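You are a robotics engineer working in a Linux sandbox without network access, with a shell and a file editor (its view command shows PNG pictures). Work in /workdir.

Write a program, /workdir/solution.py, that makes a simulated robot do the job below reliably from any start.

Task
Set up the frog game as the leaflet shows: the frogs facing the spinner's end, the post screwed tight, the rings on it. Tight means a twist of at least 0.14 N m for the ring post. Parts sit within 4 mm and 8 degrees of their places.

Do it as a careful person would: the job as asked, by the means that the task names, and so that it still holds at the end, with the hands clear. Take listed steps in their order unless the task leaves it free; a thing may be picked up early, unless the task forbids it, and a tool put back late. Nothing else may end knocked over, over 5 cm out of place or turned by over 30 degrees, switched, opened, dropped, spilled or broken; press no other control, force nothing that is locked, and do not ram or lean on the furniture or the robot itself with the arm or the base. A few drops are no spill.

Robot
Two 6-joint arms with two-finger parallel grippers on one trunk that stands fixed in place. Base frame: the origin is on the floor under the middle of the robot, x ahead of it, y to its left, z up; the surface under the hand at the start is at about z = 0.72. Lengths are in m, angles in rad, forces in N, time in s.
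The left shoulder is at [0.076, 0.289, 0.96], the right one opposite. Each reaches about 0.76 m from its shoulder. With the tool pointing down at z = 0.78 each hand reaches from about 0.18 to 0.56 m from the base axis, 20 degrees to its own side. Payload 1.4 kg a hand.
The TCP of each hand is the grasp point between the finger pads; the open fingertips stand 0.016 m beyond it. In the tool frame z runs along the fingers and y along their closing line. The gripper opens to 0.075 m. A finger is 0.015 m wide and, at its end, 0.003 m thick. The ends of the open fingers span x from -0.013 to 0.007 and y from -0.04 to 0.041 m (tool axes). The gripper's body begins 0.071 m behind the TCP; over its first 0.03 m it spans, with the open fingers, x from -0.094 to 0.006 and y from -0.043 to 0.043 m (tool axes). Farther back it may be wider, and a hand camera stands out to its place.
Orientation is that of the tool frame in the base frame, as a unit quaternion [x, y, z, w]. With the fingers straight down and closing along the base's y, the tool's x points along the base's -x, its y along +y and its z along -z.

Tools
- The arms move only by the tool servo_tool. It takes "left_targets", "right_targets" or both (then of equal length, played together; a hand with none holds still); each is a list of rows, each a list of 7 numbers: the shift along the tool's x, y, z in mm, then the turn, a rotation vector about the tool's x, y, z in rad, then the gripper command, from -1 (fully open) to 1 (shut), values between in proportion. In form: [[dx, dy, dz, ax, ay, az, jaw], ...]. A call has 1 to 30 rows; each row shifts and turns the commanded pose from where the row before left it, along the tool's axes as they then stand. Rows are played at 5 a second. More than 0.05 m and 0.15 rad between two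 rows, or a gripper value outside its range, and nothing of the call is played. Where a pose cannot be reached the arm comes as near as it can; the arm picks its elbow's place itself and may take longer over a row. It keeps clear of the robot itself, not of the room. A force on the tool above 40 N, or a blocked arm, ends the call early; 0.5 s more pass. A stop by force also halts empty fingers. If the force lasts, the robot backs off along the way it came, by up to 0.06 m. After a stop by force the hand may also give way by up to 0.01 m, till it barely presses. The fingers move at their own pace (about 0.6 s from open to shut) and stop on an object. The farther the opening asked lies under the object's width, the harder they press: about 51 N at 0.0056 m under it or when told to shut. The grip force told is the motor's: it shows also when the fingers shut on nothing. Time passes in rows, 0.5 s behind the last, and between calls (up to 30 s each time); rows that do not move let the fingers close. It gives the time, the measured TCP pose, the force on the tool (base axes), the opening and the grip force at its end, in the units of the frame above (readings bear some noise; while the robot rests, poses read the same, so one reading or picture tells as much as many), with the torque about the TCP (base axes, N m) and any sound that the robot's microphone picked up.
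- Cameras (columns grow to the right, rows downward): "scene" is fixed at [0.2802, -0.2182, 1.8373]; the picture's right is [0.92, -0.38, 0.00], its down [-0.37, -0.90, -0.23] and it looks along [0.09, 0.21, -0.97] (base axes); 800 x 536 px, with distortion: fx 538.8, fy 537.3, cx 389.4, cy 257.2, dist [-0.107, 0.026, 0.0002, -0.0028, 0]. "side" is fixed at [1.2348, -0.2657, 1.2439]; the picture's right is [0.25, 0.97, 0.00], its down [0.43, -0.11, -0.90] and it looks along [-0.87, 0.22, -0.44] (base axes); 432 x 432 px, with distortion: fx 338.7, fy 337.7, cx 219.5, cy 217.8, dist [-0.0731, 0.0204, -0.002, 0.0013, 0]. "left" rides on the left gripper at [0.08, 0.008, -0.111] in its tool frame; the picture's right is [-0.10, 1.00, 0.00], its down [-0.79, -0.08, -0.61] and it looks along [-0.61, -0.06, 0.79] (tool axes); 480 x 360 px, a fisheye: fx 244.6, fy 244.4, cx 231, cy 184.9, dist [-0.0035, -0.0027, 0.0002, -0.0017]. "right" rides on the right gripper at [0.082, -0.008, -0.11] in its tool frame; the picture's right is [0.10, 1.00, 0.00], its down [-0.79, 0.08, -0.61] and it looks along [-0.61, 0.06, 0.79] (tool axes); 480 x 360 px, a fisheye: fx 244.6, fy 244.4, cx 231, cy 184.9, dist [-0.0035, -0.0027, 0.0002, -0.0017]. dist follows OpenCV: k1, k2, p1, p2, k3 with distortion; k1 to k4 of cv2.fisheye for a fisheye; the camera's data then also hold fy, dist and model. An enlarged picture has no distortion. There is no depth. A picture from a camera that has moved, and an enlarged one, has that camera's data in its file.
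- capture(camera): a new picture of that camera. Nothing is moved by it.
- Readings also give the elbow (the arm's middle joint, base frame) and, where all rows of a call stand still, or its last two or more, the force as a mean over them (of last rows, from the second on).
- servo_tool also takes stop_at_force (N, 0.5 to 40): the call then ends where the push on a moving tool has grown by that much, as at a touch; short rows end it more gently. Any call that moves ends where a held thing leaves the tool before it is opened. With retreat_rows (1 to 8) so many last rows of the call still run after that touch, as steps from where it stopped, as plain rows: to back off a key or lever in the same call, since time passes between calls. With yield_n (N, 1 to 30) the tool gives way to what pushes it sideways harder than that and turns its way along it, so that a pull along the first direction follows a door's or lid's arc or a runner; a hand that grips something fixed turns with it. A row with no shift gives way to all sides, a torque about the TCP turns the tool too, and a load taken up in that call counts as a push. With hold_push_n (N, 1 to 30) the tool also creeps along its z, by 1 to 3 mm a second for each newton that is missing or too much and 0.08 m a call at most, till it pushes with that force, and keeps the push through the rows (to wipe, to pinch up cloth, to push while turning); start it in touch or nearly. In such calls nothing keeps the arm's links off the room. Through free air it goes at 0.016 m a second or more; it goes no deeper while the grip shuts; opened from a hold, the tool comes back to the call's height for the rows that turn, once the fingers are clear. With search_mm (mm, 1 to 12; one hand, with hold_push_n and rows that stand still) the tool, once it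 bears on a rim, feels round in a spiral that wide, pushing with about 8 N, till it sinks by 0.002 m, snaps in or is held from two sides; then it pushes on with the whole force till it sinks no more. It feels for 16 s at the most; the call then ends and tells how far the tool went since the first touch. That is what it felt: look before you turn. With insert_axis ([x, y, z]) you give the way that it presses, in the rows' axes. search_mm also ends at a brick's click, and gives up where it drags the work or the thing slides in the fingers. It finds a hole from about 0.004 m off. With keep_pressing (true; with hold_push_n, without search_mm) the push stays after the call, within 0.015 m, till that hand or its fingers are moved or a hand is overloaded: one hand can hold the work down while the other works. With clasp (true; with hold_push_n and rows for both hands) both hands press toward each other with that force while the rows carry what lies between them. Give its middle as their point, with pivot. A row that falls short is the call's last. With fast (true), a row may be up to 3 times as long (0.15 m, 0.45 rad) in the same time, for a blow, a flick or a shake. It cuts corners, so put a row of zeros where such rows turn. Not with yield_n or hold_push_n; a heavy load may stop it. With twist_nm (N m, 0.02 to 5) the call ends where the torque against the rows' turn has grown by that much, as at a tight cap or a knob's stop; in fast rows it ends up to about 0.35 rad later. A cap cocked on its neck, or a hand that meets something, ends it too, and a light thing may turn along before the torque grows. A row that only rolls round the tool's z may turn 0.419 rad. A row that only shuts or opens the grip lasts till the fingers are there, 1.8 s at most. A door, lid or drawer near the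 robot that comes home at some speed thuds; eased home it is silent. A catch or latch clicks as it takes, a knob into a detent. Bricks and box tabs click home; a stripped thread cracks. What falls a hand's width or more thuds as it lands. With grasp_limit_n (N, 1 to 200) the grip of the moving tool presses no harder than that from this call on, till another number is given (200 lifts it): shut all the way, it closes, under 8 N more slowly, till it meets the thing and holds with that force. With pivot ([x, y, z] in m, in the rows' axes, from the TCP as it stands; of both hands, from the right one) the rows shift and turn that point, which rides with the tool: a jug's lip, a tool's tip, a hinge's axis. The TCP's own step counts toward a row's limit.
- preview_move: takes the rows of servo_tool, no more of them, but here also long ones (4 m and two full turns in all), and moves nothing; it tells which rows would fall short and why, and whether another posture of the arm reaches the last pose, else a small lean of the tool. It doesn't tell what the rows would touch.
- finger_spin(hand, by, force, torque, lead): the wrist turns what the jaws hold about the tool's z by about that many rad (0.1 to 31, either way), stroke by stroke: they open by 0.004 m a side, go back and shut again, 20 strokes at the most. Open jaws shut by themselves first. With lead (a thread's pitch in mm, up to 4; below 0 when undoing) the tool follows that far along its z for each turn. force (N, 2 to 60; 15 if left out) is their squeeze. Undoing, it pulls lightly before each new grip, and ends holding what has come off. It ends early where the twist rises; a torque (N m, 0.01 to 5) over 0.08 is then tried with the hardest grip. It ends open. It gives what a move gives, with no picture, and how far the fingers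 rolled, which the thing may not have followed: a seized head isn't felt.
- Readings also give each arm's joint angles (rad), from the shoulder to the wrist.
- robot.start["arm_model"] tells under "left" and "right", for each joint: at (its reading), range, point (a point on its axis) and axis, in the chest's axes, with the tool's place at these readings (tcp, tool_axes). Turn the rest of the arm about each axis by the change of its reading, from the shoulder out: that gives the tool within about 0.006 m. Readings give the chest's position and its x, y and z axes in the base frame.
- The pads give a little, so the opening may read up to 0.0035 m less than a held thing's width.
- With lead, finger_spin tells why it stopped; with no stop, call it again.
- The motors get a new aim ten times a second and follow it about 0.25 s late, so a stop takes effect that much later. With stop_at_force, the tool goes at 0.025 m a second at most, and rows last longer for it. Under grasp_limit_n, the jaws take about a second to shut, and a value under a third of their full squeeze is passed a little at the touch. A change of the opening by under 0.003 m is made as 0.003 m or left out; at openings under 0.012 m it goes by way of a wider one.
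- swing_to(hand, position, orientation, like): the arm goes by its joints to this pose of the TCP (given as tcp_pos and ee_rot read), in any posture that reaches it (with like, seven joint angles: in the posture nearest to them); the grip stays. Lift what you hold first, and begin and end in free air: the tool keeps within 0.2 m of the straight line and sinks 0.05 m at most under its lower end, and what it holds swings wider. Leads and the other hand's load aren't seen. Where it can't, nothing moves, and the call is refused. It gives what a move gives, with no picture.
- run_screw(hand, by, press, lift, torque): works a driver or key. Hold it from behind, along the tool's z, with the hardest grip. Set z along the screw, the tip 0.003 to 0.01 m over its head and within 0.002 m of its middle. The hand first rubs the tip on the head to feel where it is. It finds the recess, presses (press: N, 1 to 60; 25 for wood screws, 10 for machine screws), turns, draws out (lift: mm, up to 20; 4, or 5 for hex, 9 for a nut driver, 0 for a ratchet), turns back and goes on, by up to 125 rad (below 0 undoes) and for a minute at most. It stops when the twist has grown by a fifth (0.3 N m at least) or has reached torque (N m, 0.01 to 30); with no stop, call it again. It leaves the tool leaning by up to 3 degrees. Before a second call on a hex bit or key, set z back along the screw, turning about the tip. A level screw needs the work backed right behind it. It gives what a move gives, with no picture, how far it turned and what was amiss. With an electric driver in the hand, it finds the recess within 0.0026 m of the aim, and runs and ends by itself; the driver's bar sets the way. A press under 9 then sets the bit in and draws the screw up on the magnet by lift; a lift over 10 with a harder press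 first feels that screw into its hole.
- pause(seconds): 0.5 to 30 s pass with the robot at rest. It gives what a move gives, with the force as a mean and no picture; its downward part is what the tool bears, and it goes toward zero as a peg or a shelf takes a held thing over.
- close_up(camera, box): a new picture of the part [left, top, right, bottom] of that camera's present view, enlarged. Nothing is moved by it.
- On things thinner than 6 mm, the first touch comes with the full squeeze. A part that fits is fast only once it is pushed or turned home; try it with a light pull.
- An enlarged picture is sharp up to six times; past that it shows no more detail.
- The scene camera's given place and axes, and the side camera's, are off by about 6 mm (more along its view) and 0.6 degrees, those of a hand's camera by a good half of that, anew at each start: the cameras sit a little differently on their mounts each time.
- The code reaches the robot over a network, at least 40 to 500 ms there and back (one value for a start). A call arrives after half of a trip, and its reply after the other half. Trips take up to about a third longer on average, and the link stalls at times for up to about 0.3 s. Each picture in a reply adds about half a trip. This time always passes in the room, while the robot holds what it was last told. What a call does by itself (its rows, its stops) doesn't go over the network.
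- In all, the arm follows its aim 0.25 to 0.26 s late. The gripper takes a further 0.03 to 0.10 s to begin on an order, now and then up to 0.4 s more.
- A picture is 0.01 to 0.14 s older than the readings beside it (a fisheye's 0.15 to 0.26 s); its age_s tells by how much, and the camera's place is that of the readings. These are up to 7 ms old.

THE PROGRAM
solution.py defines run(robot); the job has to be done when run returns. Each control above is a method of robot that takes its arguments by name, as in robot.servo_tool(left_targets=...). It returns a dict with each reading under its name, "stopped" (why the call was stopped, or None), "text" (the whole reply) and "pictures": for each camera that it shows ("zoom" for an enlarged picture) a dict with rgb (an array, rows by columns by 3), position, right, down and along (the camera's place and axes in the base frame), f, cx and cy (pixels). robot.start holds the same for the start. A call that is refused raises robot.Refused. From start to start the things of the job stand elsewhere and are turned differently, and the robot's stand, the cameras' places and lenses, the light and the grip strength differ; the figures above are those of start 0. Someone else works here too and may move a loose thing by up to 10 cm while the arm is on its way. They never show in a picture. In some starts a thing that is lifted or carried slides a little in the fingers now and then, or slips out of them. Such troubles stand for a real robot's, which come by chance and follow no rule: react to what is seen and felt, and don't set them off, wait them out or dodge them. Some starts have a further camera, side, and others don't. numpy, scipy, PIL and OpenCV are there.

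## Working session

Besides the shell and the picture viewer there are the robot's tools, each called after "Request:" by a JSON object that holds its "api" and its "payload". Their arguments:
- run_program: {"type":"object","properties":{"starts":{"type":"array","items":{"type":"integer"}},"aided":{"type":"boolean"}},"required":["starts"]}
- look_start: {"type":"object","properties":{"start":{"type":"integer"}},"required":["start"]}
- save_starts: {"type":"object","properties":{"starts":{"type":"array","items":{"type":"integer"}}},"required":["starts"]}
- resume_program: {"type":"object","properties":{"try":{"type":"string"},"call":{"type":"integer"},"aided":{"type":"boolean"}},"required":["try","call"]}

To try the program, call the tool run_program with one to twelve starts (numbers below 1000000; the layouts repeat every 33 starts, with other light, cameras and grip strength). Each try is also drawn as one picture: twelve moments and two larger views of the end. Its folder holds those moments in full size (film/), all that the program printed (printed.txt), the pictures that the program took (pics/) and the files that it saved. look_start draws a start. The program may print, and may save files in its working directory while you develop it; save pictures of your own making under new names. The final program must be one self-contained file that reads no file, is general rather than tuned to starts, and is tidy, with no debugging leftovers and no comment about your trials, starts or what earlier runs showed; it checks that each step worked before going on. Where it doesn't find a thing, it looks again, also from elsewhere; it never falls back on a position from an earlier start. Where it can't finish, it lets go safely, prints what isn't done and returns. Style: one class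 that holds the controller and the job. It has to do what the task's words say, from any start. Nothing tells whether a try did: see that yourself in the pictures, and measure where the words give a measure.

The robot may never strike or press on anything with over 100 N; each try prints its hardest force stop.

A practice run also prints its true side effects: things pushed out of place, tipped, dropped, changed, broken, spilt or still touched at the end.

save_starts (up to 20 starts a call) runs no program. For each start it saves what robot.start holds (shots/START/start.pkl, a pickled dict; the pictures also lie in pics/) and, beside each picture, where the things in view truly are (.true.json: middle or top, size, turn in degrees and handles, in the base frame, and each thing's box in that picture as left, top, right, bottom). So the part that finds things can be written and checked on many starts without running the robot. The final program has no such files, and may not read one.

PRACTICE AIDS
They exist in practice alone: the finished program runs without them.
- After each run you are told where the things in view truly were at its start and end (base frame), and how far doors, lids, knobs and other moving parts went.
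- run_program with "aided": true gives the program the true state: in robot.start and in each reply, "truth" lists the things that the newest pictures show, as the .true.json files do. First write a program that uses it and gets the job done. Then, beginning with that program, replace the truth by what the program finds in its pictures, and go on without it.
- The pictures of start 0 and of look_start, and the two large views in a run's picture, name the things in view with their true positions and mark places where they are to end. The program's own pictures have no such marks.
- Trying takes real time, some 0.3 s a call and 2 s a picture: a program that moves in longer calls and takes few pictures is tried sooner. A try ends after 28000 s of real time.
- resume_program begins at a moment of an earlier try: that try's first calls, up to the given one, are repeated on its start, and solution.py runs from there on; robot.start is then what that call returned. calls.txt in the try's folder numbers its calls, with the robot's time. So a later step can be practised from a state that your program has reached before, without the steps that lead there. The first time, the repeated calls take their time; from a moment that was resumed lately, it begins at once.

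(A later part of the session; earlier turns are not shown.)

```bash
cd /workdir && cat src/h_handle.py
```

```text
    # ------------------------------------------------------------ planning

    def rate(self, arm, tools, openings, lift, maps):
        """What it costs to work at each tool pose, coming from lift above it; infinite where the arm cannot."""
        costs = np.full(len(tools), np.inf)
        good = np.flatnonzero(tools[:, 2, 2] < -0.1)
        room = np.minimum(self.joints(arm, tools[good])[1], self.joints(arm, shift(z=lift) @ tools[good])[1])
        good, room = good[room > 0.04], room[room > 0.04]
        for first in range(0, len(good), 500):
            some = good[first:first + 500]
            free = self.clearance(arm, tools[some], maps, openings[some]) > 0
            costs[some] = np.where(free[0], 2.0 * ~free[1] + 0.5 * ~free[2] + 0.2 / room[first:first + 500]
                                   + 2 * (1 + tools[some, 2, 2]), np.inf)
        return costs

    def rate_places(self, arm, kind, places, lift, maps, grips=slice(None), letting_go=False):
        """The cost of each grip (columns) at each place of a part (rows)."""
        openings = kind.widths[grips] + LET_GO if letting_go else kind.openings[grips]
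        tools = (np.asarray(places)[:, None] @ kind.grips[grips]).reshape(-1, 4, 4)
        return self.rate(arm, tools, np.tile(openings, len(places)), lift, maps).reshape(len(places), -1)

    def rate_step(self, step, maps):
        """The cost of a step for each arm, turn of the part and grip."""
        puts = np.full((2, len(step.kind.symmetry), len(step.kind.grips)), np.inf)
        goals = step.base.T @ step.place @ step.kind.symmetry
        for arm, put in zip(self.arms, puts):
            put[:, step.grips] = np.max([self.rate_places(arm, step.kind, goals @ S, step.lift, maps, step.grips, True)
                                         for S in step.sweep], axis=0)
        return puts

    def rate_picks(self, thing, maps):
        """The cost of taking a thing, for each arm and grip."""
        return np.array([self.rate_places(arm, thing.kind, [thing.T], HOVER, maps)[0] + thing.kind.costs
                         + thing.wear[arm.hand] + 0.3 * arm.parked for arm in self.arms])

    def plan(self, thing, step, clear_of=()):
        """The cheapest way to begin taking a thing to its place: straight there, or to a rest for a new grip.

        With clear_of, some reliefs, it is always to a rest where these are not in the way.
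        """
        kind, maps = thing.kind, self.maps([thing])
        picks, puts = self.rate_picks(thing, maps)[:, None], self.rate_step(step, maps)
        side, way, grip = np.unravel_index(np.argmin(picks + puts), puts.shape)
        best = Record(cost=np.inf if clear_of else (picks + puts).min(), thing=thing, arm=self.arms[side], grip=grip,
                      turn=kind.symmetry[way], rest=None)
        if best.cost > 7 and kind.name not in (*BOARDS, 'deck') and np.isfinite(picks).any():
            rests, down, up = self.rate_rests(thing, self.maps([thing], clear_of))
            up = up + np.where(kind.costs < ROUGH, kind.costs, np.inf)
            onward = (up + puts.min(1, keepdims=True)).min((0, 2))
            for _ in range(3 if len(rests) else 0):
                via = down + onward[:, None] + REGRIP
                costs = picks + via
                if costs.min() < best.cost:
                    side, way, grip = np.unravel_index(np.argmin(costs), costs.shape)
                    best = Record(cost=costs.min(), thing=thing, arm=self.arms[side], grip=grip, rest=rests[way])
                onward = (up + via.min(1, keepdims=True)).min((0, 2))
        return best

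    def rate_rests(self, thing, maps):
        """Poses in which to set a thing down, and for each arm, pose and grip the costs of that and of taking it up.

        A thing that has tipped over may also be laid as it lies, or be let go on an edge so that it rocks upright.
        """
        kind, spots = thing.kind, self.free_spots(thing, maps)
        tipped = bool(kind.falls and thing.T[2, 2] < 0.9)
        steady = kind.rests + [shift(z=-TABLE) @ thing.T] * tipped
        edges = [lying(kind.model, lean) for lean in (25 * X, -34 * X, 28 * Y, -28 * Y)] * tipped
        rests, table = [], []
        for rest in steady + edges:
            tools = rest @ kind.grips
            above = self.clearance(self.arms[0], shift(x=0.5, z=TABLE) @ tools, height_maps([]), kind.openings)[0] > 0
            grips = np.flatnonzero(above & (tools[:, 2, 2] < -0.1) & ((kind.costs < ROUGH) | (rest is kind.rests[0])))
            places = np.array([pose(spot) @ S @ shift(*-apply(rest, kind.middle)[:2]) @ rest
                               for spot in spots for S in turns(Z, 12)]).reshape(-1, 4, 4)
            costs = np.full((2, len(places), len(tools)), np.inf)
            for arm, cost in zip(self.arms, costs if spots else ()):
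                cost[:, grips] = self.rate_places(arm, kind, places, HOVER, maps, grips)
            rests.append(places)
            table.append(costs)
        return (np.concatenate(rests), np.concatenate(table, 1),
                np.concatenate(table[:len(steady)] + table[:1] * len(edges), 1))

    def free_spots(self, thing, maps):
        """Roomy spots, well apart, on the part of the table where the kit was laid out: most on the thing's side."""
        taken = (maps[0] > TABLE + MM) | ~self.mat
        room = cv2.distanceTransform((~taken).astype(np.uint8), cv2.DIST_L2, 5) * CELL
        places = (np.indices(MAP_SIZE).transpose(1, 2, 0) + 0.5) * CELL + MAP_LOW
        worth = np.where(room > thing.kind.radius + 0.004, np.minimum(room, 0.07) + 0.1 - 0.1 * places[..., 0], 0)
        near = (places[..., 1] > self.tray.T[1, 3]) == (thing.T[1, 3] > self.tray.T[1, 3])
        spots = []
        for side in [near] * 9 + [~near] * 3:
            best = np.unravel_index(np.argmax(worth * side), worth.shape)
            if worth[best] > 0:
                worth[np.linalg.norm(places - places[best], axis=2) < 0.05] = 0
                spots.append((*places[best], TABLE))
        return spots

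    def mark_mat(self):
        """Notes the area among the things as they were found: that much is surely table."""
        corners = np.concatenate([apply(thing.T, thing.kind.model.corners)[:, :2] for thing in self.standing()])
        self.mat = np.zeros(MAP_SIZE, np.uint8)
        cv2.fillConvexPoly(self.mat, cv2.convexHull(((corners - MAP_LOW) / CELL).astype(np.int32)[:, ::-1].copy()), 1)
        self.mat = self.mat > 0

    # ------------------------------------------------------------ taking and setting down

    def reach_over(self, arm, T, lift):
        """A tool pose raised by lift, or by as much of it as the arm can."""
        tools = np.array([shift(z=z) @ T for z in np.linspace(lift, 0, 9)])
        return tools[np.argmax(self.joints(arm, tools)[1] > 0.03)]

    def grasp(self, arm, thing, index):
        """Looks at a thing from over one of its grips and shuts the hand on it; gives whether it is then held."""
        kind = thing.kind
        grip, width, opening = kind.grips[index], kind.widths[index], kind.openings[index]
        wear = self.wear_out(arm, thing, index)
        corners, skin, planned = apply(thing.T, kind.model.corners), apply(thing.T, kind.skin), thing.T @ grip
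        lift = np.clip(corners[:, 2].max() + 0.012 - apply(planned, PAD * MM)[2], 0.03, 0.065)
        hover = self.reach_over(arm, planned, lift)
        wide = max(opening, 60 * MM)
        wide = wide if self.clearance(arm, hover[None], self.maps(), wide)[1] > 0 else opening
        self.take_over(arm)
        blind = self.in_sight(skin, (hover @ arm.mount)[:3, 3], [thing]).mean() < 0.4
        face = thing.T[:3, :3] @ kind.face
        aside = (blind or face.any()) and self.go_and_see(skin, 0.21, [arm], [thing], face=face)
        if not aside:
            self.travel(arm, hover, wide)
        seen = self.insist(arm, self.shoot(arm, around(corners, 0.02)), thing, 0.014)
        self.update(thing, seen, grip[:3, 3])
        goal = seen @ grip
        moved = gap(planned, goal)
        if np.linalg.norm(moved[:3]) > 0.015 or np.linalg.norm(moved[3:]) > 0.15 or not np.isfinite(
                self.rate_places(arm, kind, [thing.T], 0.02, self.maps([thing]), [index])[0, 0]):
            thing.wear[arm.hand] = wear
            return False
        hover, rough = pose(Z * (hover - goal)[2, 3]) @ goal, kind.costs[index] >= ROUGH
        if aside:
            self.travel(arm, hover, opening)
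            if not blind:
                goal = self.see_edge_on(arm, thing, seen) @ grip
        else:
            self.glide(arm, hover, speed=0.5, opening=opening)
        self.glide(arm, shift(z=-1.5 * MM * rough) @ goal, speed=0.4, free=not rough)
        self.settle(arm, goal, (3 if rough else 1.3) * MM)
        self.note('at grip', index=index, closing=np.degrees(np.arctan2(grip[1, 1], grip[0, 1])), miss=gap(goal, self.tool(arm)) / ([MM] * 3 + [DEG] * 3))
        self.jaws(arm, 0.0)
        self.note('shut', width=arm.width / MM, force=self.reply[arm.hand + '_grip_force'], miss=gap(goal, self.tool(arm)) / ([MM] * 3 + [DEG] * 3))
        if not (4 * MM if rough else width - 4 * MM) < arm.width < width + 2 * MM:
            self.jaws(arm, opening)
            self.glide(arm, hover, speed=0.5)
            return False
        thing.wear[arm.hand], arm.index, arm.source = wear, index, thing.T
        arm.grip = arm.taken = inverse(nudge(grip, gap(goal, self.tool(arm)) * (1, 0, 1, 0, 1, 0)))
        arm.held, arm.idle_bias, arm.held_width, arm.aim, arm.origin = thing, arm.bias, width, arm.q, goal
        arm.least_width, arm.unsure, arm.failures = EMPTY if rough else max(arm.width - 3 * MM, EMPTY), False, 0
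        return True

    def see_edge_on(self, arm, board, T):
        """The pose T of a board, corrected across its thickness by a look along it."""
        model, screens = board.kind.model, self.screens(arm, [board])
        view = self.shoot(arm, around(apply(T, model.corners), 0.02))
        fit = max((refine(view, model, U, U, spread((0.7, 3, 0.7), (0.7, 0.3, 1)), screens)
                   for U in (T @ shift(y=y * MM) for y in range(-6, 7, 3))), key=lambda fit: fit.support)
        self.note('edge-on', view, model, fit, screens, off=gap(T, fit.T) / ([MM] * 3 + [DEG] * 3))
        return fit.T if fit.support > board.kind.known and fit.count > 25 else T

    def wear_out(self, arm, thing, index):
        """Makes a grip, and those like it, dearer for the next plan; gives the wear as it was before."""
        grips, wear = thing.kind.grips, thing.wear[arm.hand]
        apart = np.linalg.norm((grips - grips[index])[:, :3] * (1, 1, 1, 20), axis=(1, 2))
        thing.wear[arm.hand] = wear + 2 * np.exp(-apart ** 2 / 0.2)
        return wear

    def lift(self, arm):
        arm.held.placed, arm.held.rack, arm.held.relief = False, None, None
        self.glide(arm, self.reach_over(arm, self.tool(arm), 0.06), speed=0.25)

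    def in_hand(self, arm, shifts, turns):
        """Information on the held thing's pose, from how far it may shift and turn about the pads (tool axes)."""
        slopes = np.eye(6)
        slopes[:3, 3:] = np.cross(np.eye(3), apply(inverse(arm.taken), PAD * MM)).T
        slopes = np.kron(np.eye(2), arm.taken[:3, :3]) @ slopes
        return slopes.T @ spread(shifts, turns) @ slopes

    def see_held(self, arm, view):
        """Corrects the pose of the held thing in the hand, by much only if it has clearly slid; gives the fit."""
        kind, tool, screens = arm.held.kind, self.tool(arm), self.screens(arm, self.things)
        T = tool @ arm.taken
        fit, slid = [refine(view, kind.model, T, T, trust, screens, blurs) for trust, blurs in (
            (self.in_hand(arm, (1.2, 0.4, 1.5), (0.4, 0.5, 0.4)), (4, 2.5, 1.5, 0.8)),
            (self.in_hand(arm, (4, 0.4, 4), (0.5, 4, 0.5)), (12, 8, 5, 3, 2, 1.3, 0.8)))]
        doubt = 0.035 + 0.6 * np.linalg.norm(gap(T, slid.T)[3:])
        if slid.support > max(fit.support + doubt, 0.45) and not kind.face.any():
            fit, arm.taken = slid, inverse(tool) @ slid.T
        self.note('held ' + kind.name, view, kind.model, fit, screens, off=gap(T, fit.T) / ([MM] * 3 + [DEG] * 3), slid=fit is slid)
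        if fit.support > 0.45:
            arm.grip = inverse(tool) @ fit.T
        arm.held.T = tool @ arm.grip
        return fit.support

    def watch(self, arm, step, goal):
        """Has the other arm see from the side how a part sits in this hand, over its place; gives whether it did."""
        kind, tool = arm.held.kind, self.tool(arm)
        T = tool @ arm.grip
        other = self.go_and_see(apply(T, kind.skin), 0.28, [other for other in self.arms if other is not arm],
                                face=tool[:3, 1], beside=arm)
        if other:
            view = self.shoot(other, around(apply(goal, kind.model.corners), max(0.05, 0.1 - kind.radius)))
            tool = self.see_base(other, view, step.base) @ step.place @ inverse(goal) @ tool
            T, trust = tool @ arm.grip, self.in_hand(arm, (12, 0.5, 12), (0.5, 8, 0.5))
            guesses = [tool @ at(*PAD) @ spin(Y * angle * DEG) @ at(*-PAD) @ arm.grip for angle in range(-16, 17, 4)]
            screens, reach = self.screens(other, [arm.held]), 0.012 / pixel_size(view, T[:3, 3])
            fits = [refine(view, kind.model, slide(view, kind.model, U, reach, 3, screens)[1], U, trust, screens)
                    for U in guesses]
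            fit = max(fits, key=lambda fit: fit.support * (fit.share > 0.35))
            self.note('watch', view, kind.model, fit, screens, off=gap(T, fit.T) / ([MM] * 3 + [DEG] * 3))
            self.park(other)
            if fit.support > 0.62 and fit.share > 0.35:
                arm.grip = arm.taken = inverse(tool) @ fit.T
                return True
        return False

    def let_go(self, arm, T):
        """Opens the hand round a thing that now rests at T, and rises clear of it."""
        thing, arm.held, arm.bias = arm.held, None, arm.idle_bias
        thing.T = T
        self.relax(arm, min(arm.held_width + LET_GO, OPEN))
        lift = apply(T, thing.kind.model.corners)[:, 2].max() + 0.015 - apply(self.tool(arm), PAD * MM)[2]
        arm.aim = arm.q
        self.glide(arm, self.reach_over(arm, self.tool(arm), np.clip(lift, 0.03, 0.07)), speed=0.4)

    def set_down(self, arm, T):
        """Stands the held thing on the table at T."""
        kind = arm.held.kind
        self.travel(arm, shift(z=0.02) @ T @ inverse(arm.grip))
        self.see_held(arm, self.shoot(arm, around(apply(self.tool(arm) @ arm.grip, kind.model.corners), 0.015)))
        self.glide(arm, shift(z=0.006) @ T @ inverse(arm.grip), speed=0.3)
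        self.press(arm, (T, np.zeros(6), 2), (T, wrench(-1.5 * T[2, :3], kind.middle), 2))
        self.let_go(arm, resting(kind, self.tool(arm) @ arm.grip))

    def put_back(self, arm):
        """Lowers the held thing, however it hangs, at the spot that it came from, and lets it go."""
        thing, T = arm.held, arm.origin @ arm.grip
< truncated lines 244-290 >
...3, 0])
        return None if best.way is None else best

    def drag(self, arm, point, way):
        """Slides the held tray by a point of it, pulling just as hard as that takes."""
        start, length = resting(self.tray.kind, self.tool(arm) @ arm.grip), np.linalg.norm(way)
        pull, gone, T = 4 * unit(way), 0.0, start
        while gone < length - MM and np.linalg.norm(pull) < 22:
            goal = dragged(start, point, unit(way) * min(gone + 5 * MM, length + 2 * MM))
            goal = turned(goal, [wrap(heading(T) - heading(goal)) / DEG], point)[0]
            self.press(arm, (goal, wrench(pull @ goal[:3, :3], point), 2))
            T = self.tool(arm) @ arm.grip
            pull = pull + 160 * (apply(goal, point) - apply(T, point)) * (1, 1, 0)
            gone = (apply(T, point) - apply(start, point)) @ unit(way)
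            self.note('drag', pull=pull, gone=gone / MM, off=gap(start, T) / ([MM] * 3 + [DEG] * 3))
        self.press(arm, (resting(self.tray.kind, T), np.zeros(6), 4))
        self.let_go(arm, resting(self.tray.kind, self.tool(arm) @ arm.grip))

    # ------------------------------------------------------------ putting parts in

    def aim_at(self, arm, step, over):
        """Looks at the held part and at its place, and brings it to over(place); gives the place as it was seen."""
        kind = arm.held.kind
        goal = step.base.T @ step.place
        for again in range(3):
            held = apply(self.tool(arm) @ arm.grip, kind.model.corners)
            view = self.shoot(arm, np.r_[held, around(apply(goal, kind.model.corners), max(0.03, 0.1 - kind.radius))])
            taken, support = arm.taken, self.see_held(arm, view)
            seen = self.see_base(arm, view, step.base)
            self.update(step.base, seen, step.place[:3, 3])
            goal = seen @ step.place
            doubt = (support < 0.56 or step.tries > (1 if kind.face.any() else 2)
                     or (kind.name == 'leg' and arm.taken is not taken))
            watched = doubt and not again and kind.name in ENTRIES and self.watch(arm, step, goal)
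            if support < 0.4 and not (watched or again) and kind.name in SMALL_PARTS and step.tries < 3:
                arm.unsure = True
                raise RuntimeError(f'the {kind.name} is not seen in the hand as it was taken')
            tool = over(goal) @ inverse(arm.grip)
            way = np.linalg.norm((tool - self.tool(arm))[:2, 3])
            self.glide(arm, tool, speed=0.4)
            if way < 5 * MM:
                break
        self.settle(arm, tool, 1.5 * MM)
        return goal

    def jiggle(self, arm, T, down, stir):
        """Bears lightly on the held part at T and stirs it ever harder, so that it finds its seat."""
        sizes, angles = np.r_[np.linspace(0.3, 1, 26), 0.5, 0], np.arange(28) * np.pi / 4
        self.press(arm, *[(T, wrench(np.r_[size * np.multiply(stir, (np.cos(angle), np.sin(angle))), -down]), 1)
                          for size, angle in zip(sizes, angles)])

    def insert(self, arm, step):
        """Puts the held part into its socket: it lands on one corner, slides till that is caught, and comes upright."""
        kind = arm.held.kind
        depth, half, lean, skew = ENTRIES[kind.name]
        depth, half = depth * MM, np.array(half) * MM
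        inset = np.array((3.5, 2.5) if kind.face.any() else (4.2, 4.2)) * MM

        def entering(place, sides, height, short=0.0, shares=(1, 1, 1)):
            corner, angles = np.r_[sides * half, 0], np.r_[sides * lean, sides.prod() * skew] * shares * DEG
            tilt = spin(Z * angles[2]) @ spin(Y * angles[0]) @ spin(-X * angles[1])
            return place @ pose(corner + np.r_[-short * sides * inset, height]) @ tilt @ pose(-corner)

        goal = step.base.T @ step.place
        ways = np.array(list(itertools.product((1, -1), repeat=2)))
        tools = np.array([entering(goal, sides, depth, 1) @ inverse(arm.grip) for sides in ways])
        costs = self.rate(arm, tools, np.full(4, arm.width), 0.01, self.maps())
        for k, sides in enumerate(ways):
            give = self.give(arm, tools[k], apply(goal, np.r_[sides * half, 0])) @ goal[:3, :2] @ (sides * (1, 0.5))
            costs[k] += 3 * unit(give)[2]
        sides = ways[np.argsort(costs)[(step.tries - 1) % max(1, np.isfinite(costs).sum())]]
        self.travel(arm, entering(goal, sides, depth + 0.015, 1) @ inverse(arm.grip))
        goal = self.aim_at(arm, step, lambda place: entering(place, sides, depth + 0.003, 1))
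        low, high, edge = np.r_[sides * half, 0], np.r_[sides * half * (-1, 1), 0], np.r_[sides * half * (0, 1), 0]
        along, across, rim = sides[0] * X, sides[1] * Y, depth - 4.5 * MM

        def miss(corners):
            return apply(inverse(goal) @ self.tool(arm) @ arm.grip, corners) - corners

        def within(height):
            return miss([low, high])[:, 2].max() < height and np.abs(miss([low, high])[:, 1]).max() < 7 * MM

        def tell(tag):
            T = inverse(goal) @ self.tool(arm) @ arm.grip
            self.note(f'{tag:8}', low=(apply(T, low) - low) / MM * np.r_[sides, 1], high=(apply(T, high) - high) / MM * np.r_[sides, 1],
                      rot=turn_of(T) / DEG, sides=sides)
        tell('over')
        self.press(arm, (entering(goal, sides, rim, 1), np.zeros(6), 4))
        tell('landed')
        inward = 3 * along + 0.8 * across if kind.face.any() else 2.5 * (along + across)
        self.press(arm, (entering(goal, sides, rim, -0.3), wrench(0.3 * inward - 1.6 * Z, low), 4),
                   (entering(goal, sides, rim, -0.5), wrench(inward - 1.8 * Z, low), 4))
        tell('corner')
        beyond = 0.5
        for _ in range(2 if kind.name == 'leg' else 0):
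            if miss(low)[2] > rim:
                beyond = beyond + np.clip(0.6 - sides * miss(low)[:2] / inset, 0, 0.7)
                self.press(arm, (entering(goal, sides, rim, -beyond), wrench(inward - 1.5 * Z, low), 4))
                tell('further')
        levelling = wrench(0.8 * inward, low) + wrench(-2.8 * Z, edge)
        self.press(arm, (entering(goal, sides, rim, -0.5, (0, 1, 1)), levelling, 5))
        tell('level')
        self.press(arm, (entering(goal, sides, rim, 0, (0, 1, 0)), wrench(0.5 * along + 2 * across - 2.5 * Z, edge), 5))
        tell('edge')
        self.press(arm, (entering(goal, sides, rim, 0, 0), wrench(0.3 * along + across - 2.5 * Z, edge), 6))
        tell('upright')
        if within(max(depth - 3.5 * MM, 3.5 * MM)):
            self.press(arm, (goal, wrench(-2.5 * Z), int(depth / 0.006) + 1))
            tell('home')
            if not within(min(0.4 * depth, 4 * MM)):
                self.jiggle(arm, goal, 2.5, (1.3, 1.3))
                tell('jiggled')
            if within(max(0.42 * depth, 3.2 * MM)):
                return True
        self.relax(arm)
        self.glide(arm, shift(z=depth + 0.01) @ goal @ inverse(arm.grip), speed=0.3)
        return False

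    def lower(self, arm, step):
        """Lowers the held part straight onto its pegs, stud or forks, and stirs it till it sinks."""
        kind = arm.held.kind
        mouth, force, stir = LOWERINGS[kind.name]
        mouth, stir = mouth * MM, np.array(stir) * min(0.85 + 0.15 * step.tries, 1.6)
        goal = step.base.T @ step.place
        self.travel(arm, shift(z=mouth + 0.012) @ goal @ inverse(arm.grip))
        goal = self.aim_at(arm, step, lambda place: shift(z=mouth + 0.004) @ place)

        def height():
            return apply(inverse(goal) @ self.tool(arm) @ arm.grip, kind.middle)[2] - kind.middle[2]

        def tell(tag):
            self.note(f'{tag:8}', off=gap(goal, self.tool(arm) @ arm.grip) / ([MM] * 3 + [DEG] * 3))
        tell('over')
        self.press(arm, (goal @ shift(z=mouth - 0.005), np.zeros(6), 4),
                   (goal @ shift(z=mouth / 3), wrench(-force / 2 * Z), 3))
        tell('landed')
        if height() > 0.55 * mouth:
            self.jiggle(arm, goal @ shift(z=0.7 * mouth), force, stir)
            tell('jiggled')
        self.press(arm, (goal, wrench(-1.5 * force * Z), 3))
        tell('home')
        home = height() < 0.5 * mouth
        if not home:
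            self.relax(arm)
            self.glide(arm, shift(z=mouth + 0.01) @ goal @ inverse(arm.grip), speed=0.3)
        return home

    # ------------------------------------------------------------ screwing

    def run_down(self, arm, twists):
        """Turns the held post clockwise by its shaft till it sits and the fingers slip; notes each stroke's twist."""
        seat = upright(self.tool(arm) @ arm.grip)
        angles, opening, rest = np.arange(-22, 23) * 0.1, arm.held_width + LET_GO, np.zeros(6)
        tools = np.array([seat @ spin(-Z * angle) @ inverse(arm.grip) for angle in angles])
        costs = self.rate(arm, tools, np.full(len(tools), opening), 0.005, self.maps())
        stops = np.r_[angles[0], angles[(costs > max(2, costs[22] + 1)) | np.isinf(costs)], angles[-1]]
        last = max(stops[stops > 0].min() - 0.1, 0.5)
        first = max(stops[stops < 0].max() + 0.1, last - 2.4)
        angle, total, slips, least = 0.0, 0.0, 0, 0 if twists else 15
        while True:
            self.press(arm, (seat @ spin(-Z * angle), wrench(-2 * Z), 2),
                       (seat @ spin(-Z * last), rest, int((last - angle) / 0.14) + 1))
            twists.append(arm.twist)
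            total, angle = total + last - angle, first
            slips += total > least and arm.twist > np.median(twists[:8]) + SNUG
            self.note('stroke', total=total, M=arm.twist, first=first, last=last)
            if slips > 1 or total > least + 9:
                return
            self.jaws(arm, opening)
            self.press(arm, *[(seat @ spin(-Z * first), rest, rows) for rows in (int((last - first) / 0.14) + 1, 1)])
            self.learn(arm)
            self.jaws(arm, 0.0)

    def grasp_post(self, post, grips, sweep):
        """Takes the post on its stud by one of these grips, with room to turn by sweep; gives the arm."""
        for _ in range(4):
            places, maps = [post.T @ spin(-Z * angle) for angle in np.linspace(0, sweep, 3)], self.maps([post])
            costs = np.array([self.rate_places(arm, post.kind, places, HOVER, maps, grips).max(0) + arm.parked
                              + (2 * post.kind.costs + post.wear[arm.hand])[grips] for arm in self.arms])
            side, index = np.unravel_index(np.argmin(costs), costs.shape)
            if np.isfinite(costs.min()) and self.grasp(self.arms[side], post, grips[index]):
                return self.arms[side]
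        raise RuntimeError('the post could not be taken on its stud')

    def find_turn(self, arm, post):
        """Sees how the foot of the post is turned."""
        view = self.shoot(arm, around(apply(post.T, post.kind.model.corners), 0.01))
        fit = hunt(view, post.kind.model, turned(post.T, range(0, 60, 10)), 0.008, spread(2, (0.5, 0.5, 10)),
                   self.screens(arm, [post]), 10)
        self.note('turn', view, post.kind.model, fit, yaw=np.degrees(heading(fit.T)) % 60)
        post.T = pose(post.T[:3, 3], upright(fit.T)[:3, :3])

    def tighten(self, arm, twist):
        """Turns the post, held by its foot, in small steps till this twist is felt; gives whether it was."""
        seat = self.tool(arm) @ arm.grip
        for angle in np.arange(1, 11) * 0.02:
            self.press(arm, (seat @ spin(-Z * angle), np.zeros(6), 1))
            self.note('tighten', angle=angle, M=arm.twist, w=arm.width / MM)
            if arm.twist > twist:
                return True
        return False

    def screw_on(self, step):
        """Screws the post, which stands on its stud, down and then tight; gives whether it got tight."""
        post = step.part
        arm = self.holder() or self.grasp_post(post, step.grips, STROKE)
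        post.placed = True
        self.run_down(arm, step.twists)
        self.let_go(arm, step.base.T @ step.place)
        for _ in range(3):
            self.find_turn(arm, post)
            arm = self.grasp_post(post, np.flatnonzero(post.kind.widths == POST_FOOT * MM), 0.2)
            tight = self.tighten(arm, np.median(step.twists[:8]) + TIGHT)
            self.let_go(arm, post.T)
            if tight:
                return True
        return False

    def lower_ring(self, arm, step):
        """Takes the held ring, which is on the post, as far down as there is room for the hand."""
        goal = step.base.T @ step.place
        heights = np.arange(0, (step.seat - step.place)[2, 3], -2 * MM)
        tools = np.array([shift(z=z) @ goal @ inverse(arm.grip) for z in heights])
        costs = self.rate(arm, tools, np.full(len(tools), arm.held_width + LET_GO), 0.0, self.maps())
        lowest = max(np.argmax(np.r_[costs, np.inf] > costs[0] + 1.5) - 1, 0)
        self.note('ring', down=heights[lowest] / MM, left=(heights[lowest] - heights[-1]) / MM)
        self.press(arm, (shift(z=heights[lowest]) @ goal, np.zeros(6), 2 + lowest // 3))

    def inspect(self, arm, thing, step):
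        """Looks whether a part that was let go sits at its place; else notes where it is, or that it is lost."""
        kind, eyes = thing.kind, []
        corners, skin = apply(thing.T, kind.model.corners), apply(thing.T, kind.skin)
        for again in range(3):
            if again or kind.face.any():
                self.go_and_see(skin, 0.21, [arm], [thing], eyes, thing.T[:3, :3] @ kind.face)
            view = self.shoot(arm, np.r_[corners, around(thing.T[:3, 3], 0.06)])
            eyes.append(view.camera[:3, 3])
            seat, screens = self.see_base(arm, view, step.base, sure=False) @ step.seat, self.screens(arm, [thing])
            seats = [seat @ S for S in turns(X, 24)[:6 if kind.name == 'spinner' else 1]]
            home = max((refine(view, kind.model, T, T, in_frame(spread((1.5, 1.5, 0.8), (0.5, 0.5, 1)), T), screens)
                        for T in seats), key=lambda fit: fit.support)
            guesses = [shift(z=share * step.depth) @ home.T for share in (0.5, 1)]
            other = max((hunt(view, kind.model, [T], 0.01, spread(3, 4), screens, level=False) for T in guesses),
                        key=lambda fit: fit.support)
            fit = other if other.support > home.support + 0.04 else home
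            off = np.abs(apply(fit.T, kind.feet) - apply(seat, kind.feet)).max(0)
            astray = off[2] > 0.55 * step.depth or off[:2].max() > 6 * MM
            self.note('inspect', view, kind.model, home, screens, off=gap(seat, home.T) / ([MM] * 3 + [DEG] * 3))
            self.note('  other', view, kind.model, other, screens, off=gap(seat, other.T) / ([MM] * 3 + [DEG] * 3), z=off / MM, astray=astray)
            if fit.support > kind.known and not astray:
                return True
            if fit.support > kind.known and again and not self.overlaps(kind, fit.T, [thing]):
                thing.T = fit.T
                return False
        thing.lost = True
        return False
```

```bash
cd /workdir && cat src/e_kinds.py src/i_job.py
```

```text
# ---------------------------------------------------------------- kinds of parts: symmetry, rests and grips

ROUGH = 5.0       # the cost of a rough grip, which is above that of all others
POST_FOOT = 25.6  # the mean width of the post's six-sided foot in mm


def turns(axis, count):
    return [spin(axis * 2 * np.pi * k / count) for k in range(count)]


def grips(place, closing, width, tilts, down=-Z, floor=None, cost=0.0, spare=16, depth=PAD[2]):
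    """Tool poses that pinch a part at place (mm), tilted about the closing line by degrees toward the camera.

    With floor, the lowest corner of the fingertips is put at that height. spare is the extra opening.
    """
    found = []
    for y, tilt in itertools.product((closing, -closing), tilts):
        axes = np.array([np.cross(y, down), y, down]).T @ turn(-Y * tilt * DEG)
        tcp = np.asarray(place, float) - axes[:, 2] * depth
        if floor is not None:
            tcp[2] = floor - (TIP_CORNERS @ axes[2]).min()
        found.append((pose(tcp * MM, axes), width * MM, min((width + spare) * MM, OPEN), cost))
    return found


def rough_grips(model, rest, floors):
    """Pinches from any side at a resting part, which then settles between the pads: good for fetching it only."""
    corners = apply(rest, model.corners) / MM
    middle = (corners.min(0) + corners.max(0)) / 2
    widths = [(S[:3, 0], 2 * np.abs((corners - middle) @ S[:3, 0]).max()) for S in turns(Z, 24)[:12]]
    return [(inverse(rest) @ T, *more) for closing, width in widths if width < 64 for k, floor in enumerate(floors)
            for T, *more in grips(middle, closing, width, (2, 10, 18, 26, *range(32, 61, 4)), floor=floor,
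                                  cost=ROUGH + k, spare=12)]


def outside(model, points):
    """How far points lie outside a model's solids, at the least."""
    return np.maximum.reduceat(points @ model.planes[:, :3].T + model.planes[:, 3], model.starts, axis=1).min(1)


def lying(model, vector):
    """The pose of a model that is turned by a vector in degrees and then laid on the level z = 0."""
    R = turn(vector * DEG)
    lows = [middle @ R[2] - np.linalg.norm(R[2] @ axes) for middle, axes, _ in model.eggs]
    return pose(-Z * min([*lows, *model.corners @ R[2]]), R)


def make_kind(name, model, stuff, holds=(), symmetry=(np.eye(4),), rests=None, falls=(), known=0.6, floors=()):
    """A kind of part. It may be set down in its rests; once it has fallen, it may also lie turned by one of falls.

    Grips in which the hand would run into the part itself are left out.
    """
    hands = [hand_points(hand) for hand in HANDS]
    rests = rests or [shift(z=-model.low[2])]
    holds = [hold for hold in holds if not any(
        np.any(outside(model, apply(hold[0], hand.points + hand.opening * hold[1]))
               < np.where(hand.opening.any(1), -0.8 * MM, 4 * MM)) for hand in hands)]
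    holds += rough_grips(model, rests[0], floors)
    columns = [np.array(column) for column in zip(*holds)] or [()] * 4
    middle = (model.low + model.high) / 2
    skin = np.r_[model.corners, model.rows[:, :3]]
    skin = skin[np.unique(np.round(skin / (np.ptp(skin, axis=0).max() / 14)), axis=0, return_index=True)[1]]
    sole = model.corners[model.corners[:, 2] < model.low[2] + MM]
    feet = {'spinner': model.corners * X, 'ring': sole * Z}.get(name, sole)
    return Record(name=name, model=model, stuff=stuff, symmetry=np.array(symmetry), rests=rests, middle=middle,
                  falls=[lying(model, fall) for fall in falls], skin=skin, feet=feet, known=known,
                  face=Y * (name in BOARDS), radius=np.linalg.norm((model.corners - middle)[:, :2], axis=1).max(),
                  grips=columns[0], widths=columns[1], openings=columns[2], costs=columns[3])


def alike(kind, A, B):
    """Whether a part is turned the same way at two poses, but for its symmetry."""
    return np.einsum('kij,ij->k', (A @ kind.symmetry)[:, :3, :3], B[:3, :3]).max() > 2.99


def resting(kind, T, floor=TABLE, view=None):
    """The pose near T in which a part rests on a level floor; with a view, on the same line of sight."""
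    rests = kind.rests + kind.falls
    ups = np.array([rest[2, :3] for rest in rests])
    downs = (T @ kind.symmetry)[:, 2, :3]
    k, r = np.unravel_index(np.argmax(downs @ ups.T), (len(downs), len(ups)))
    level = spin(Z * heading(T @ kind.symmetry[k] @ inverse(rests[r]))) @ rests[r]
    middle = apply(level, kind.middle)
    place = np.r_[apply(T, kind.middle)[:2], floor + middle[2]]
    return pose((on_level(view, apply(T, kind.middle), place[2]) if view else place) - middle) @ level


def dragged(T, point, way):
    """Where the tray at T goes when one of its points is dragged some way over the table."""
    for _ in range(2):
        place = apply(T, point)
        lever = (place - T[:3, 3]) * (1, 1, 0)
        T = pose(place + way / 2) @ spin(np.cross(lever, way / 2) / (lever @ lever + 0.13 ** 2)) @ pose(-place) @ T
    return T


def make_kinds():
    tilts, steep = range(-30, 81, 8), [s * tilt for s in (1, -1) for tilt in (*range(40, 71, 6), *range(80, 151, 14))]
    tops = {'divider': [(x, 34) for x in range(-75, 76, 25)],
            'side board': [(-52, 30), (-30, 38), (-5, 47), (20, 57), (45, 63)],
            'back board': [(s * x, z) for s in (1, -1) for x, z in ((10, 102), (40, 97), (62, 88), (73, 72))]}
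    kinds = [make_kind(name, shape(board_pieces(name)), BOARDS[name][1],
                       [g for x, z in places for g in grips((x, 0, z), Y, 6, tilts, cost=(x / 90) ** 2)],
                       turns(Z, 1 if name == 'side board' else 2)) for name, places in tops.items()]
    for name, width, depth in (('large frog', 44, 50), ('small frog', 30, 34)):
        kinds.append(make_kind(name, frog_shape(width, depth), 'brass',
                               grips((0, width / 5, 0), X, width, tilts, floor=6.8, depth=6)
                               + grips((0, 0, 0), Y, depth, tilts, floor=6, cost=1.5)
                               + grips((0, width / 6, 12), X, width, steep, cost=3)
                               + grips((0, -width / 5, 6), X, width, steep, cost=3.5, depth=11)
                               + grips((0, 0, 6), Y, depth, steep, cost=3, depth=11),
                               falls=(100 * Y, -100 * Y, 90 * X, -106 * X, -122 * X), floors=(6.8, 12 + width / 5)))
    kinds += [
        make_kind('leg', shape(leg_pieces()), 'wood',
                  [g for axis in (X, Y) for g in grips((0, 0, 56), axis, 18, tilts)]
                  + [g for axis in (X, Y) for z in (15, 40, 65)
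                     for g in grips((0, 0, z), axis, 18, steep, cost=3, spare=12)],
                  turns(Z, 4), [np.eye(4), at(0, 0, 9) @ spin(Y * 90 * DEG)]),
        make_kind('spinner', spinner_shape(), 'steel', grips((0, 0, 0), X, 54, range(0, 360, 10), spare=14),
                  [a @ b for a in turns(X, 4) for b in turns(Z, 2)], known=0.5, floors=[3]),
        make_kind('ring', ring_shape(), 'brass',
                  [g for S in turns(Z, 24)[:12]
                   for g in grips((0, 0, 0), S[:3, 0], 29, (*range(-24, 33, 8), 38, 43, 47, 50), floor=0.8)],
                  turns(Z, 24)),
        make_kind('post', post_shape(), 'steel',
                  [g for S in turns(Z, 24)[:12]
                   for z, cost, spare, depth in ((26, 0, 16, 12.5), (48, 0, 16, 12.5), (26, ROUGH, 9, 14.3))
                   for g in grips((0, 0, z), S[:3, 0], 12, range(-140, 141, 10), cost=cost, spare=spare, depth=depth)]
                  + [g for S in turns(Z, 24) for g in grips((0, 0, 31.5), Z, 63, [0], S[:3, 0], cost=2.5, depth=12.5)]
                  + [g for S, cost in zip(turns(Z, 12), (3, 4.9) * 3)
                     for g in grips((0, 0, 0), S[:3, 0], POST_FOOT, (*range(-34, 3, 6), 33, 39, 45, 51),
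                                    floor=5, cost=cost, spare=8)],
                  turns(Z, 6), [at(0, 0, 13.6) @ spin(Y * 97.5 * DEG), np.eye(4)], floors=[2.5]),
        make_kind('deck', deck_shape(), 'green', grips((0, -48, 11), X, 45, tilts)),
        make_kind('tray', tray_shape(), 'wood',
                  [g for x in (-116, 116) for y in (-48, 0, 48) for g in grips((x, y, 26), X, 8, tilts)]
                  + [g for x in (-66, 0, 66) for g in grips((x, -96, 26), Y, 8, tilts)], rests=[shift(z=2 * MM)]),
        make_kind('stand', stand_shape(), 'pale'),
        make_kind('rack', shape(rack_pieces()), 'pale'),
        make_kind('full rack', shape(rack_pieces() + [p for row in RACKED for p in board_pieces(*row, 6)]), 'pale'),
        make_kind('leg rack', shape(leg_rack_pieces()), 'pale', symmetry=turns(Z, 2)),
        make_kind('full leg rack', shape(leg_rack_pieces() + [p for x in LEG_SLOTS for p in leg_pieces(x, 5)]), 'pale')]
    return {kind.name: kind for kind in kinds}


# ---------------------------------------------------------------- the leaflet, and how each part goes in

DECK = at(0, 0, 91)
SMALL_PARTS = ('post', 'large frog', 'small frog', 'spinner', 'ring')

# The leaflet's steps: the part, what it goes on, and its place there.
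STEPS = ([('divider', 'tray', at(x, 0, 8, 90)) for x in (-32, 32)]
         + [('leg', 'tray', at(x, y, 8)) for x, y in CORNERS]
         + [('post', 'tray', at(*STUD)), ('deck', 'tray', DECK), ('large frog', 'deck', at(0, 36, 0))]
         + [('small frog', 'deck', at(x, 40, 0)) for x in (-60, 60)]
         + [('spinner', 'deck', at(0, -48, 18.4)), ('back board', 'deck', at(0, 85, 0))]
         + [('side board', 'deck', at(x, 0, 0, 90)) for x in (-103, 103)]
         + [('ring', 'tray', at(*STUD + Z * (13.4 + 9 * k))) for k in range(4)])

STROKE = 1.0               # the least turn in rad that a grip on the post's shaft has to allow
SNUG, TIGHT = 0.055, 0.38  # N m over the twist that is felt while the post runs free
REGRIP, EASY = 2.5, 3.8    # the cost of setting a part down for a new grip, and that of a step that needs no help
HOVER = 35 * MM            # how far a hand rises over a grip
LET_GO = 10 * MM           # how much the jaws open to let go

# How a part enters its socket: the depth and half of its foot in mm, its lean along x and y and its skew in degrees.
ENTRIES = {'divider': (28, (91, 3), (1.6, 20), 0.7), 'back board': (20, (85, 3), (1.8, 20), 0.7),
           'side board': (12, (65, 3), (2.2, 20), 0.9), 'leg': (28, (9, 9), (9, 8), 0),
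           'large frog': (6, (22, 25), (4, 3), 0), 'small frog': (6, (15, 17), (6, 4), 0)}

# How a part is lowered: the height in mm at which it meets its mate, the push in N, and the stir along x and y.
LOWERINGS = {'post': (11, 1.3, (1.3, 1.3)), 'deck': (15, 1.6, (1.6, 1.6)), 'spinner': (19, 0.7, (0.9, 0.4)),
             'ring': (16, 0.7, (0.7, 0.7))}


# ---------------------------------------------------------------- heights over the table

CELL = 2 * MM
MAP_LOW, MAP_SIZE = np.array([0.0, -0.8]), np.array([500, 800])
BERTHS = (2 * MM, 5 * MM, 11 * MM)


def relief(model, T):
    """The top of a model at T: the first map cell under it and the heights from there on."""
    corners = apply(T, model.corners)
    first = np.clip(((corners[:, :2].min(0) - MAP_LOW) / CELL).astype(int) - 1, 0, MAP_SIZE - 1)
    last = np.clip(((corners[:, :2].max(0) - MAP_LOW) / CELL).astype(int) + 2, first + 1, MAP_SIZE)
    grid = np.stack(np.meshgrid(*map(np.arange, first, last), indexing='ij'), -1)
    back = inverse(T)
    feet = apply(back, np.c_[(grid.reshape(-1, 2) + 0.5) * CELL + MAP_LOW, np.zeros(grid.size // 2)])
    up = back[:3, 2]
    rate = model.planes[:, :3] @ up + 1e-9
    cut = -(feet @ model.planes[:, :3].T + model.planes[:, 3] - 0.3 * MM) / rate
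    enter = np.maximum.reduceat(np.where(rate < 0, cut, 0), model.starts, axis=1)
    leave = np.minimum.reduceat(np.where(rate > 0, cut, 2), model.starts, axis=1)
    top = np.where(enter < leave, leave, 0).max(1)
    for middle, axes, _ in model.eggs:
        p, d = np.linalg.solve(axes, (feet - middle).T).T, np.linalg.solve(axes, up)
        root = (p @ d) ** 2 - (d @ d) * (np.sum(p * p, 1) - 1)
        top = np.maximum(top, np.where(root > 0, (np.sqrt(np.abs(root)) - p @ d) / (d @ d), 0))
    return first, top.reshape(grid.shape[:2]).astype(np.float32)


def height_maps(reliefs, floor=TABLE):
    """Heights of all things, widened by each of the BERTHS."""
    heights = np.full(MAP_SIZE, floor, np.float32)
    for (i, j), top in reliefs:
        part = heights[i:i + top.shape[0], j:j + top.shape[1]]
        np.maximum(part, top, out=part)
    sizes = [2 * int(round(berth / CELL + 0.01)) + 1 for berth in BERTHS]
    return [cv2.dilate(heights, cv2.getStructuringElement(cv2.MORPH_ELLIPSE, (n, n))) for n in sizes]


def headroom(maps, points):
    """How far points lie over each of the height maps."""
    cells = np.clip(((points[..., :2] - MAP_LOW) / CELL).astype(int), 0, MAP_SIZE - 1)
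    index = cells[..., 0] * MAP_SIZE[1] + cells[..., 1]
    return np.array([points[..., 2] - heights.ravel()[index] for heights in maps])


    # ------------------------------------------------------------ the job

    def make_step(self, name, base, place):
        """A step of the leaflet. The hand needs room at each pose of its sweep, and lift over that."""
        kind = self.kinds[name]
        depth = {**ENTRIES, **LOWERINGS}[name][0] * MM
        firm = kind.costs < ROUGH
        step = Record(kind=kind, base={'tray': self.tray, 'deck': self.deck}[base], place=place, seat=place, part=None,
                      depth=depth, lift=depth + 0.012, grips=np.flatnonzero(firm), sweep=[np.eye(4)], tries=0)
        if name == 'post':
            step.grips = np.flatnonzero(firm & (kind.grips[:, 2, 2] < -0.999) & (kind.grips[:, 2, 3] > 0.05))
            step.sweep, step.twists = [spin(-Z * angle) for angle in np.linspace(-0.1, STROKE, 4)], []
        if name == 'ring':
            step.place, step.depth = at(*STUD + Z * 47), 27 * MM
        if name == 'spinner':
            step.depth = 10 * MM
        return step

    def holder(self):
        return next((arm for arm in self.arms if arm.held), None)

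    def loose(self, name):
        return [thing for thing in self.things if thing.kind.name == name and not thing.placed]

    def pick_up(self, plan):
        self.note('plan ' + plan.thing.kind.name, hand=plan.arm.hand, cost=plan.cost, rest=plan.rest is not None,
                  tilt=np.degrees(np.arccos(-(plan.thing.T @ plan.thing.kind.grips[plan.grip])[2, 2])), rough=plan.thing.kind.costs[plan.grip] >= ROUGH)
        arm = plan.arm
        if self.grasp(arm, plan.thing, plan.grip):
            arm.rest = plan.rest
            if plan.rest is None:
                arm.grip = arm.taken = arm.grip @ inverse(plan.turn)
            self.lift(arm)

    def take(self, step):
        """Picks up the part for a step that is easiest to get."""
        loose = self.loose(step.kind.name)
        if step.part and step.part.lost:
            self.find_again(step.part)
        elif all(thing.lost for thing in loose):
            self.find_again(loose[0])
        loose = [step.part] if step.part and not step.part.lost else [thing for thing in loose if not thing.lost]
        if not loose:
            raise RuntimeError(f'no {step.kind.name} was found')
        plan = min((self.plan(thing, step) for thing in loose), key=lambda plan: plan.cost)
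        if not np.isfinite(plan.cost):
            raise RuntimeError(f'no way was found to take the {step.kind.name} to its place')
        step.part = plan.thing
        self.pick_up(plan)

    def plan_rescue(self):
        """A plan to fetch a loose part that the game would shield once it stands; None if there is no such part."""
        game = [relief(self.kinds[name].model, self.tray.T @ (DECK @ place if base == 'deck' else place))
                for name, base, place in STEPS]
        for name in SMALL_PARTS[1:]:
            for thing in (thing for thing in self.loose(name) if not thing.lost):
                now, later = [self.rate_picks(thing, self.maps([thing], more)).min() for more in ((), game)]
                if later > now + 4:
                    plan = self.plan(thing, self.make_step(*next(row for row in STEPS if row[0] == name)), game)
                    if np.isfinite(plan.cost):
                        return plan

    def clear_back(self):
        """Does what is next needed to fetch such parts; gives whether none is left."""
        arm = self.holder()
        plan = None if arm else self.plan_rescue()
        if arm:
            self.set_down(arm, arm.rest)
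        elif plan:
            self.pick_up(plan)
        return not (arm or plan)

    def place_tray(self):
        """Drags the tray once, if the boards could not be put in well as it stands; gives whether it stands well."""
        if self.tray.lost:
            self.find_again(self.tray)
        pull = self.plan_drag()
        if pull:
            self.note('pull', hand=pull.arm.hand, point=pull.point / MM, way=pull.way / MM, cost=pull.cost)
        if pull and self.grasp(pull.arm, self.tray, pull.grip):
            self.drag(pull.arm, pull.point, pull.way)
            self.find_again(self.tray)
            self.note('dragged', moved=gap(self.home, self.tray.T) / ([MM] * 3 + [DEG] * 3))
        return pull is None

    def put(self, arm, step):
        """One try at putting the held part in its place; gives whether it was then seen there."""
        thing, name = arm.held, step.kind.name
        step.tries += 1
        arm.failures += 1 if step.kind.face.any() or name == 'deck' else 2
        if not (self.insert if name in ENTRIES else self.lower)(arm, step):
            return False
        if name == 'post':
            return self.screw_on(step)
        if name == 'ring':
            self.lower_ring(arm, step)
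        self.let_go(arm, step.base.T @ step.seat)
        thing.placed = self.inspect(arm, thing, step)
        return thing.placed

    def advance(self, step):
        """Does what a step needs next; gives whether the step is then done."""
        arm = self.holder()
        if step.base.lost:
            self.find_again(step.base)
        elif step.part and step.part.placed:
            if not step.part.lost:
                return self.screw_on(step)
            self.find_again(step.part)
        elif not arm:
            self.take(step)
        elif arm.rest is not None:
            self.set_down(arm, arm.rest)
        else:
            self.take_over(arm)
            return self.put(arm, step)
        return False

    def recover(self):
        """Lets go of what is fast on the game, notes what has left a hand, and puts back what is not held well."""
        arm = self.holder()
        if arm and arm.held.placed:
            self.let_go(arm, arm.held.T)
        elif arm and arm.width < EMPTY:
            thing, arm.held, arm.bias = arm.held, None, arm.idle_bias
            T = self.tool(arm) @ arm.grip
            fell_back = np.linalg.norm((T - arm.source)[:2, 3]) < 0.015
            thing.T, thing.lost = arm.source if fell_back else resting(thing.kind, T), True
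        elif arm and (arm.unsure or self.slipped(arm) or arm.failures > 7):
            arm.unsure = True
            if arm.failures > 7:
                self.wear_out(arm, arm.held, arm.index)
            self.put_back(arm)

    def persist(self, action, *arguments):
        """Repeats an action till it reports that it is done, and gets over the troubles that come up."""
        troubles = []
        for _ in range(30):
            try:
                self.recover()
                if action(*arguments):
                    return
            except RuntimeError as trouble:
                troubles.append(str(trouble))
                self.note('TROUBLE ' + str(trouble))
                self.read(self.robot.pause(seconds=1))
                for arm in self.arms:
                    arm.failures += 3
                if len(troubles) > 8 or troubles.count(troubles[-1]) > 3:
                    raise
        raise RuntimeError('many tries have failed')

    def complete(self, row):
        if not self.deck.placed:
            self.persist(self.clear_back)
        self.persist(self.advance, self.make_step(*row))

    def prepare(self):
        self.survey()
        focus = self.missing()[0].T[:2, 3]
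        self.search_scene(focus)
        for arm in self.arms:
            self.calibrate(arm)
        self.search_by_hand(focus)
        self.mark_mat()

    def retire(self):
        """Frees the hands and takes them clear; gives whether they are."""
        if self.holder():
            self.put_back(self.holder())
        for arm in self.arms:
            self.park(arm)
        return True

    def run(self):
        left = list(STEPS)
        try:
            self.prepare()
            self.persist(self.place_tray)
            while left:
                self.complete(left[0])
                del left[0]
        except (RuntimeError, self.robot.Refused) as trouble:
            print(f'Stopped, as {trouble}. Not done:', ', '.join(name for name, _, _ in left))
        try:
            self.persist(self.retire)
        except (RuntimeError, self.robot.Refused) as trouble:
            print(f'The hands are not clear, as {trouble}.')


def run(robot):
    FrogGame(robot).run()
```

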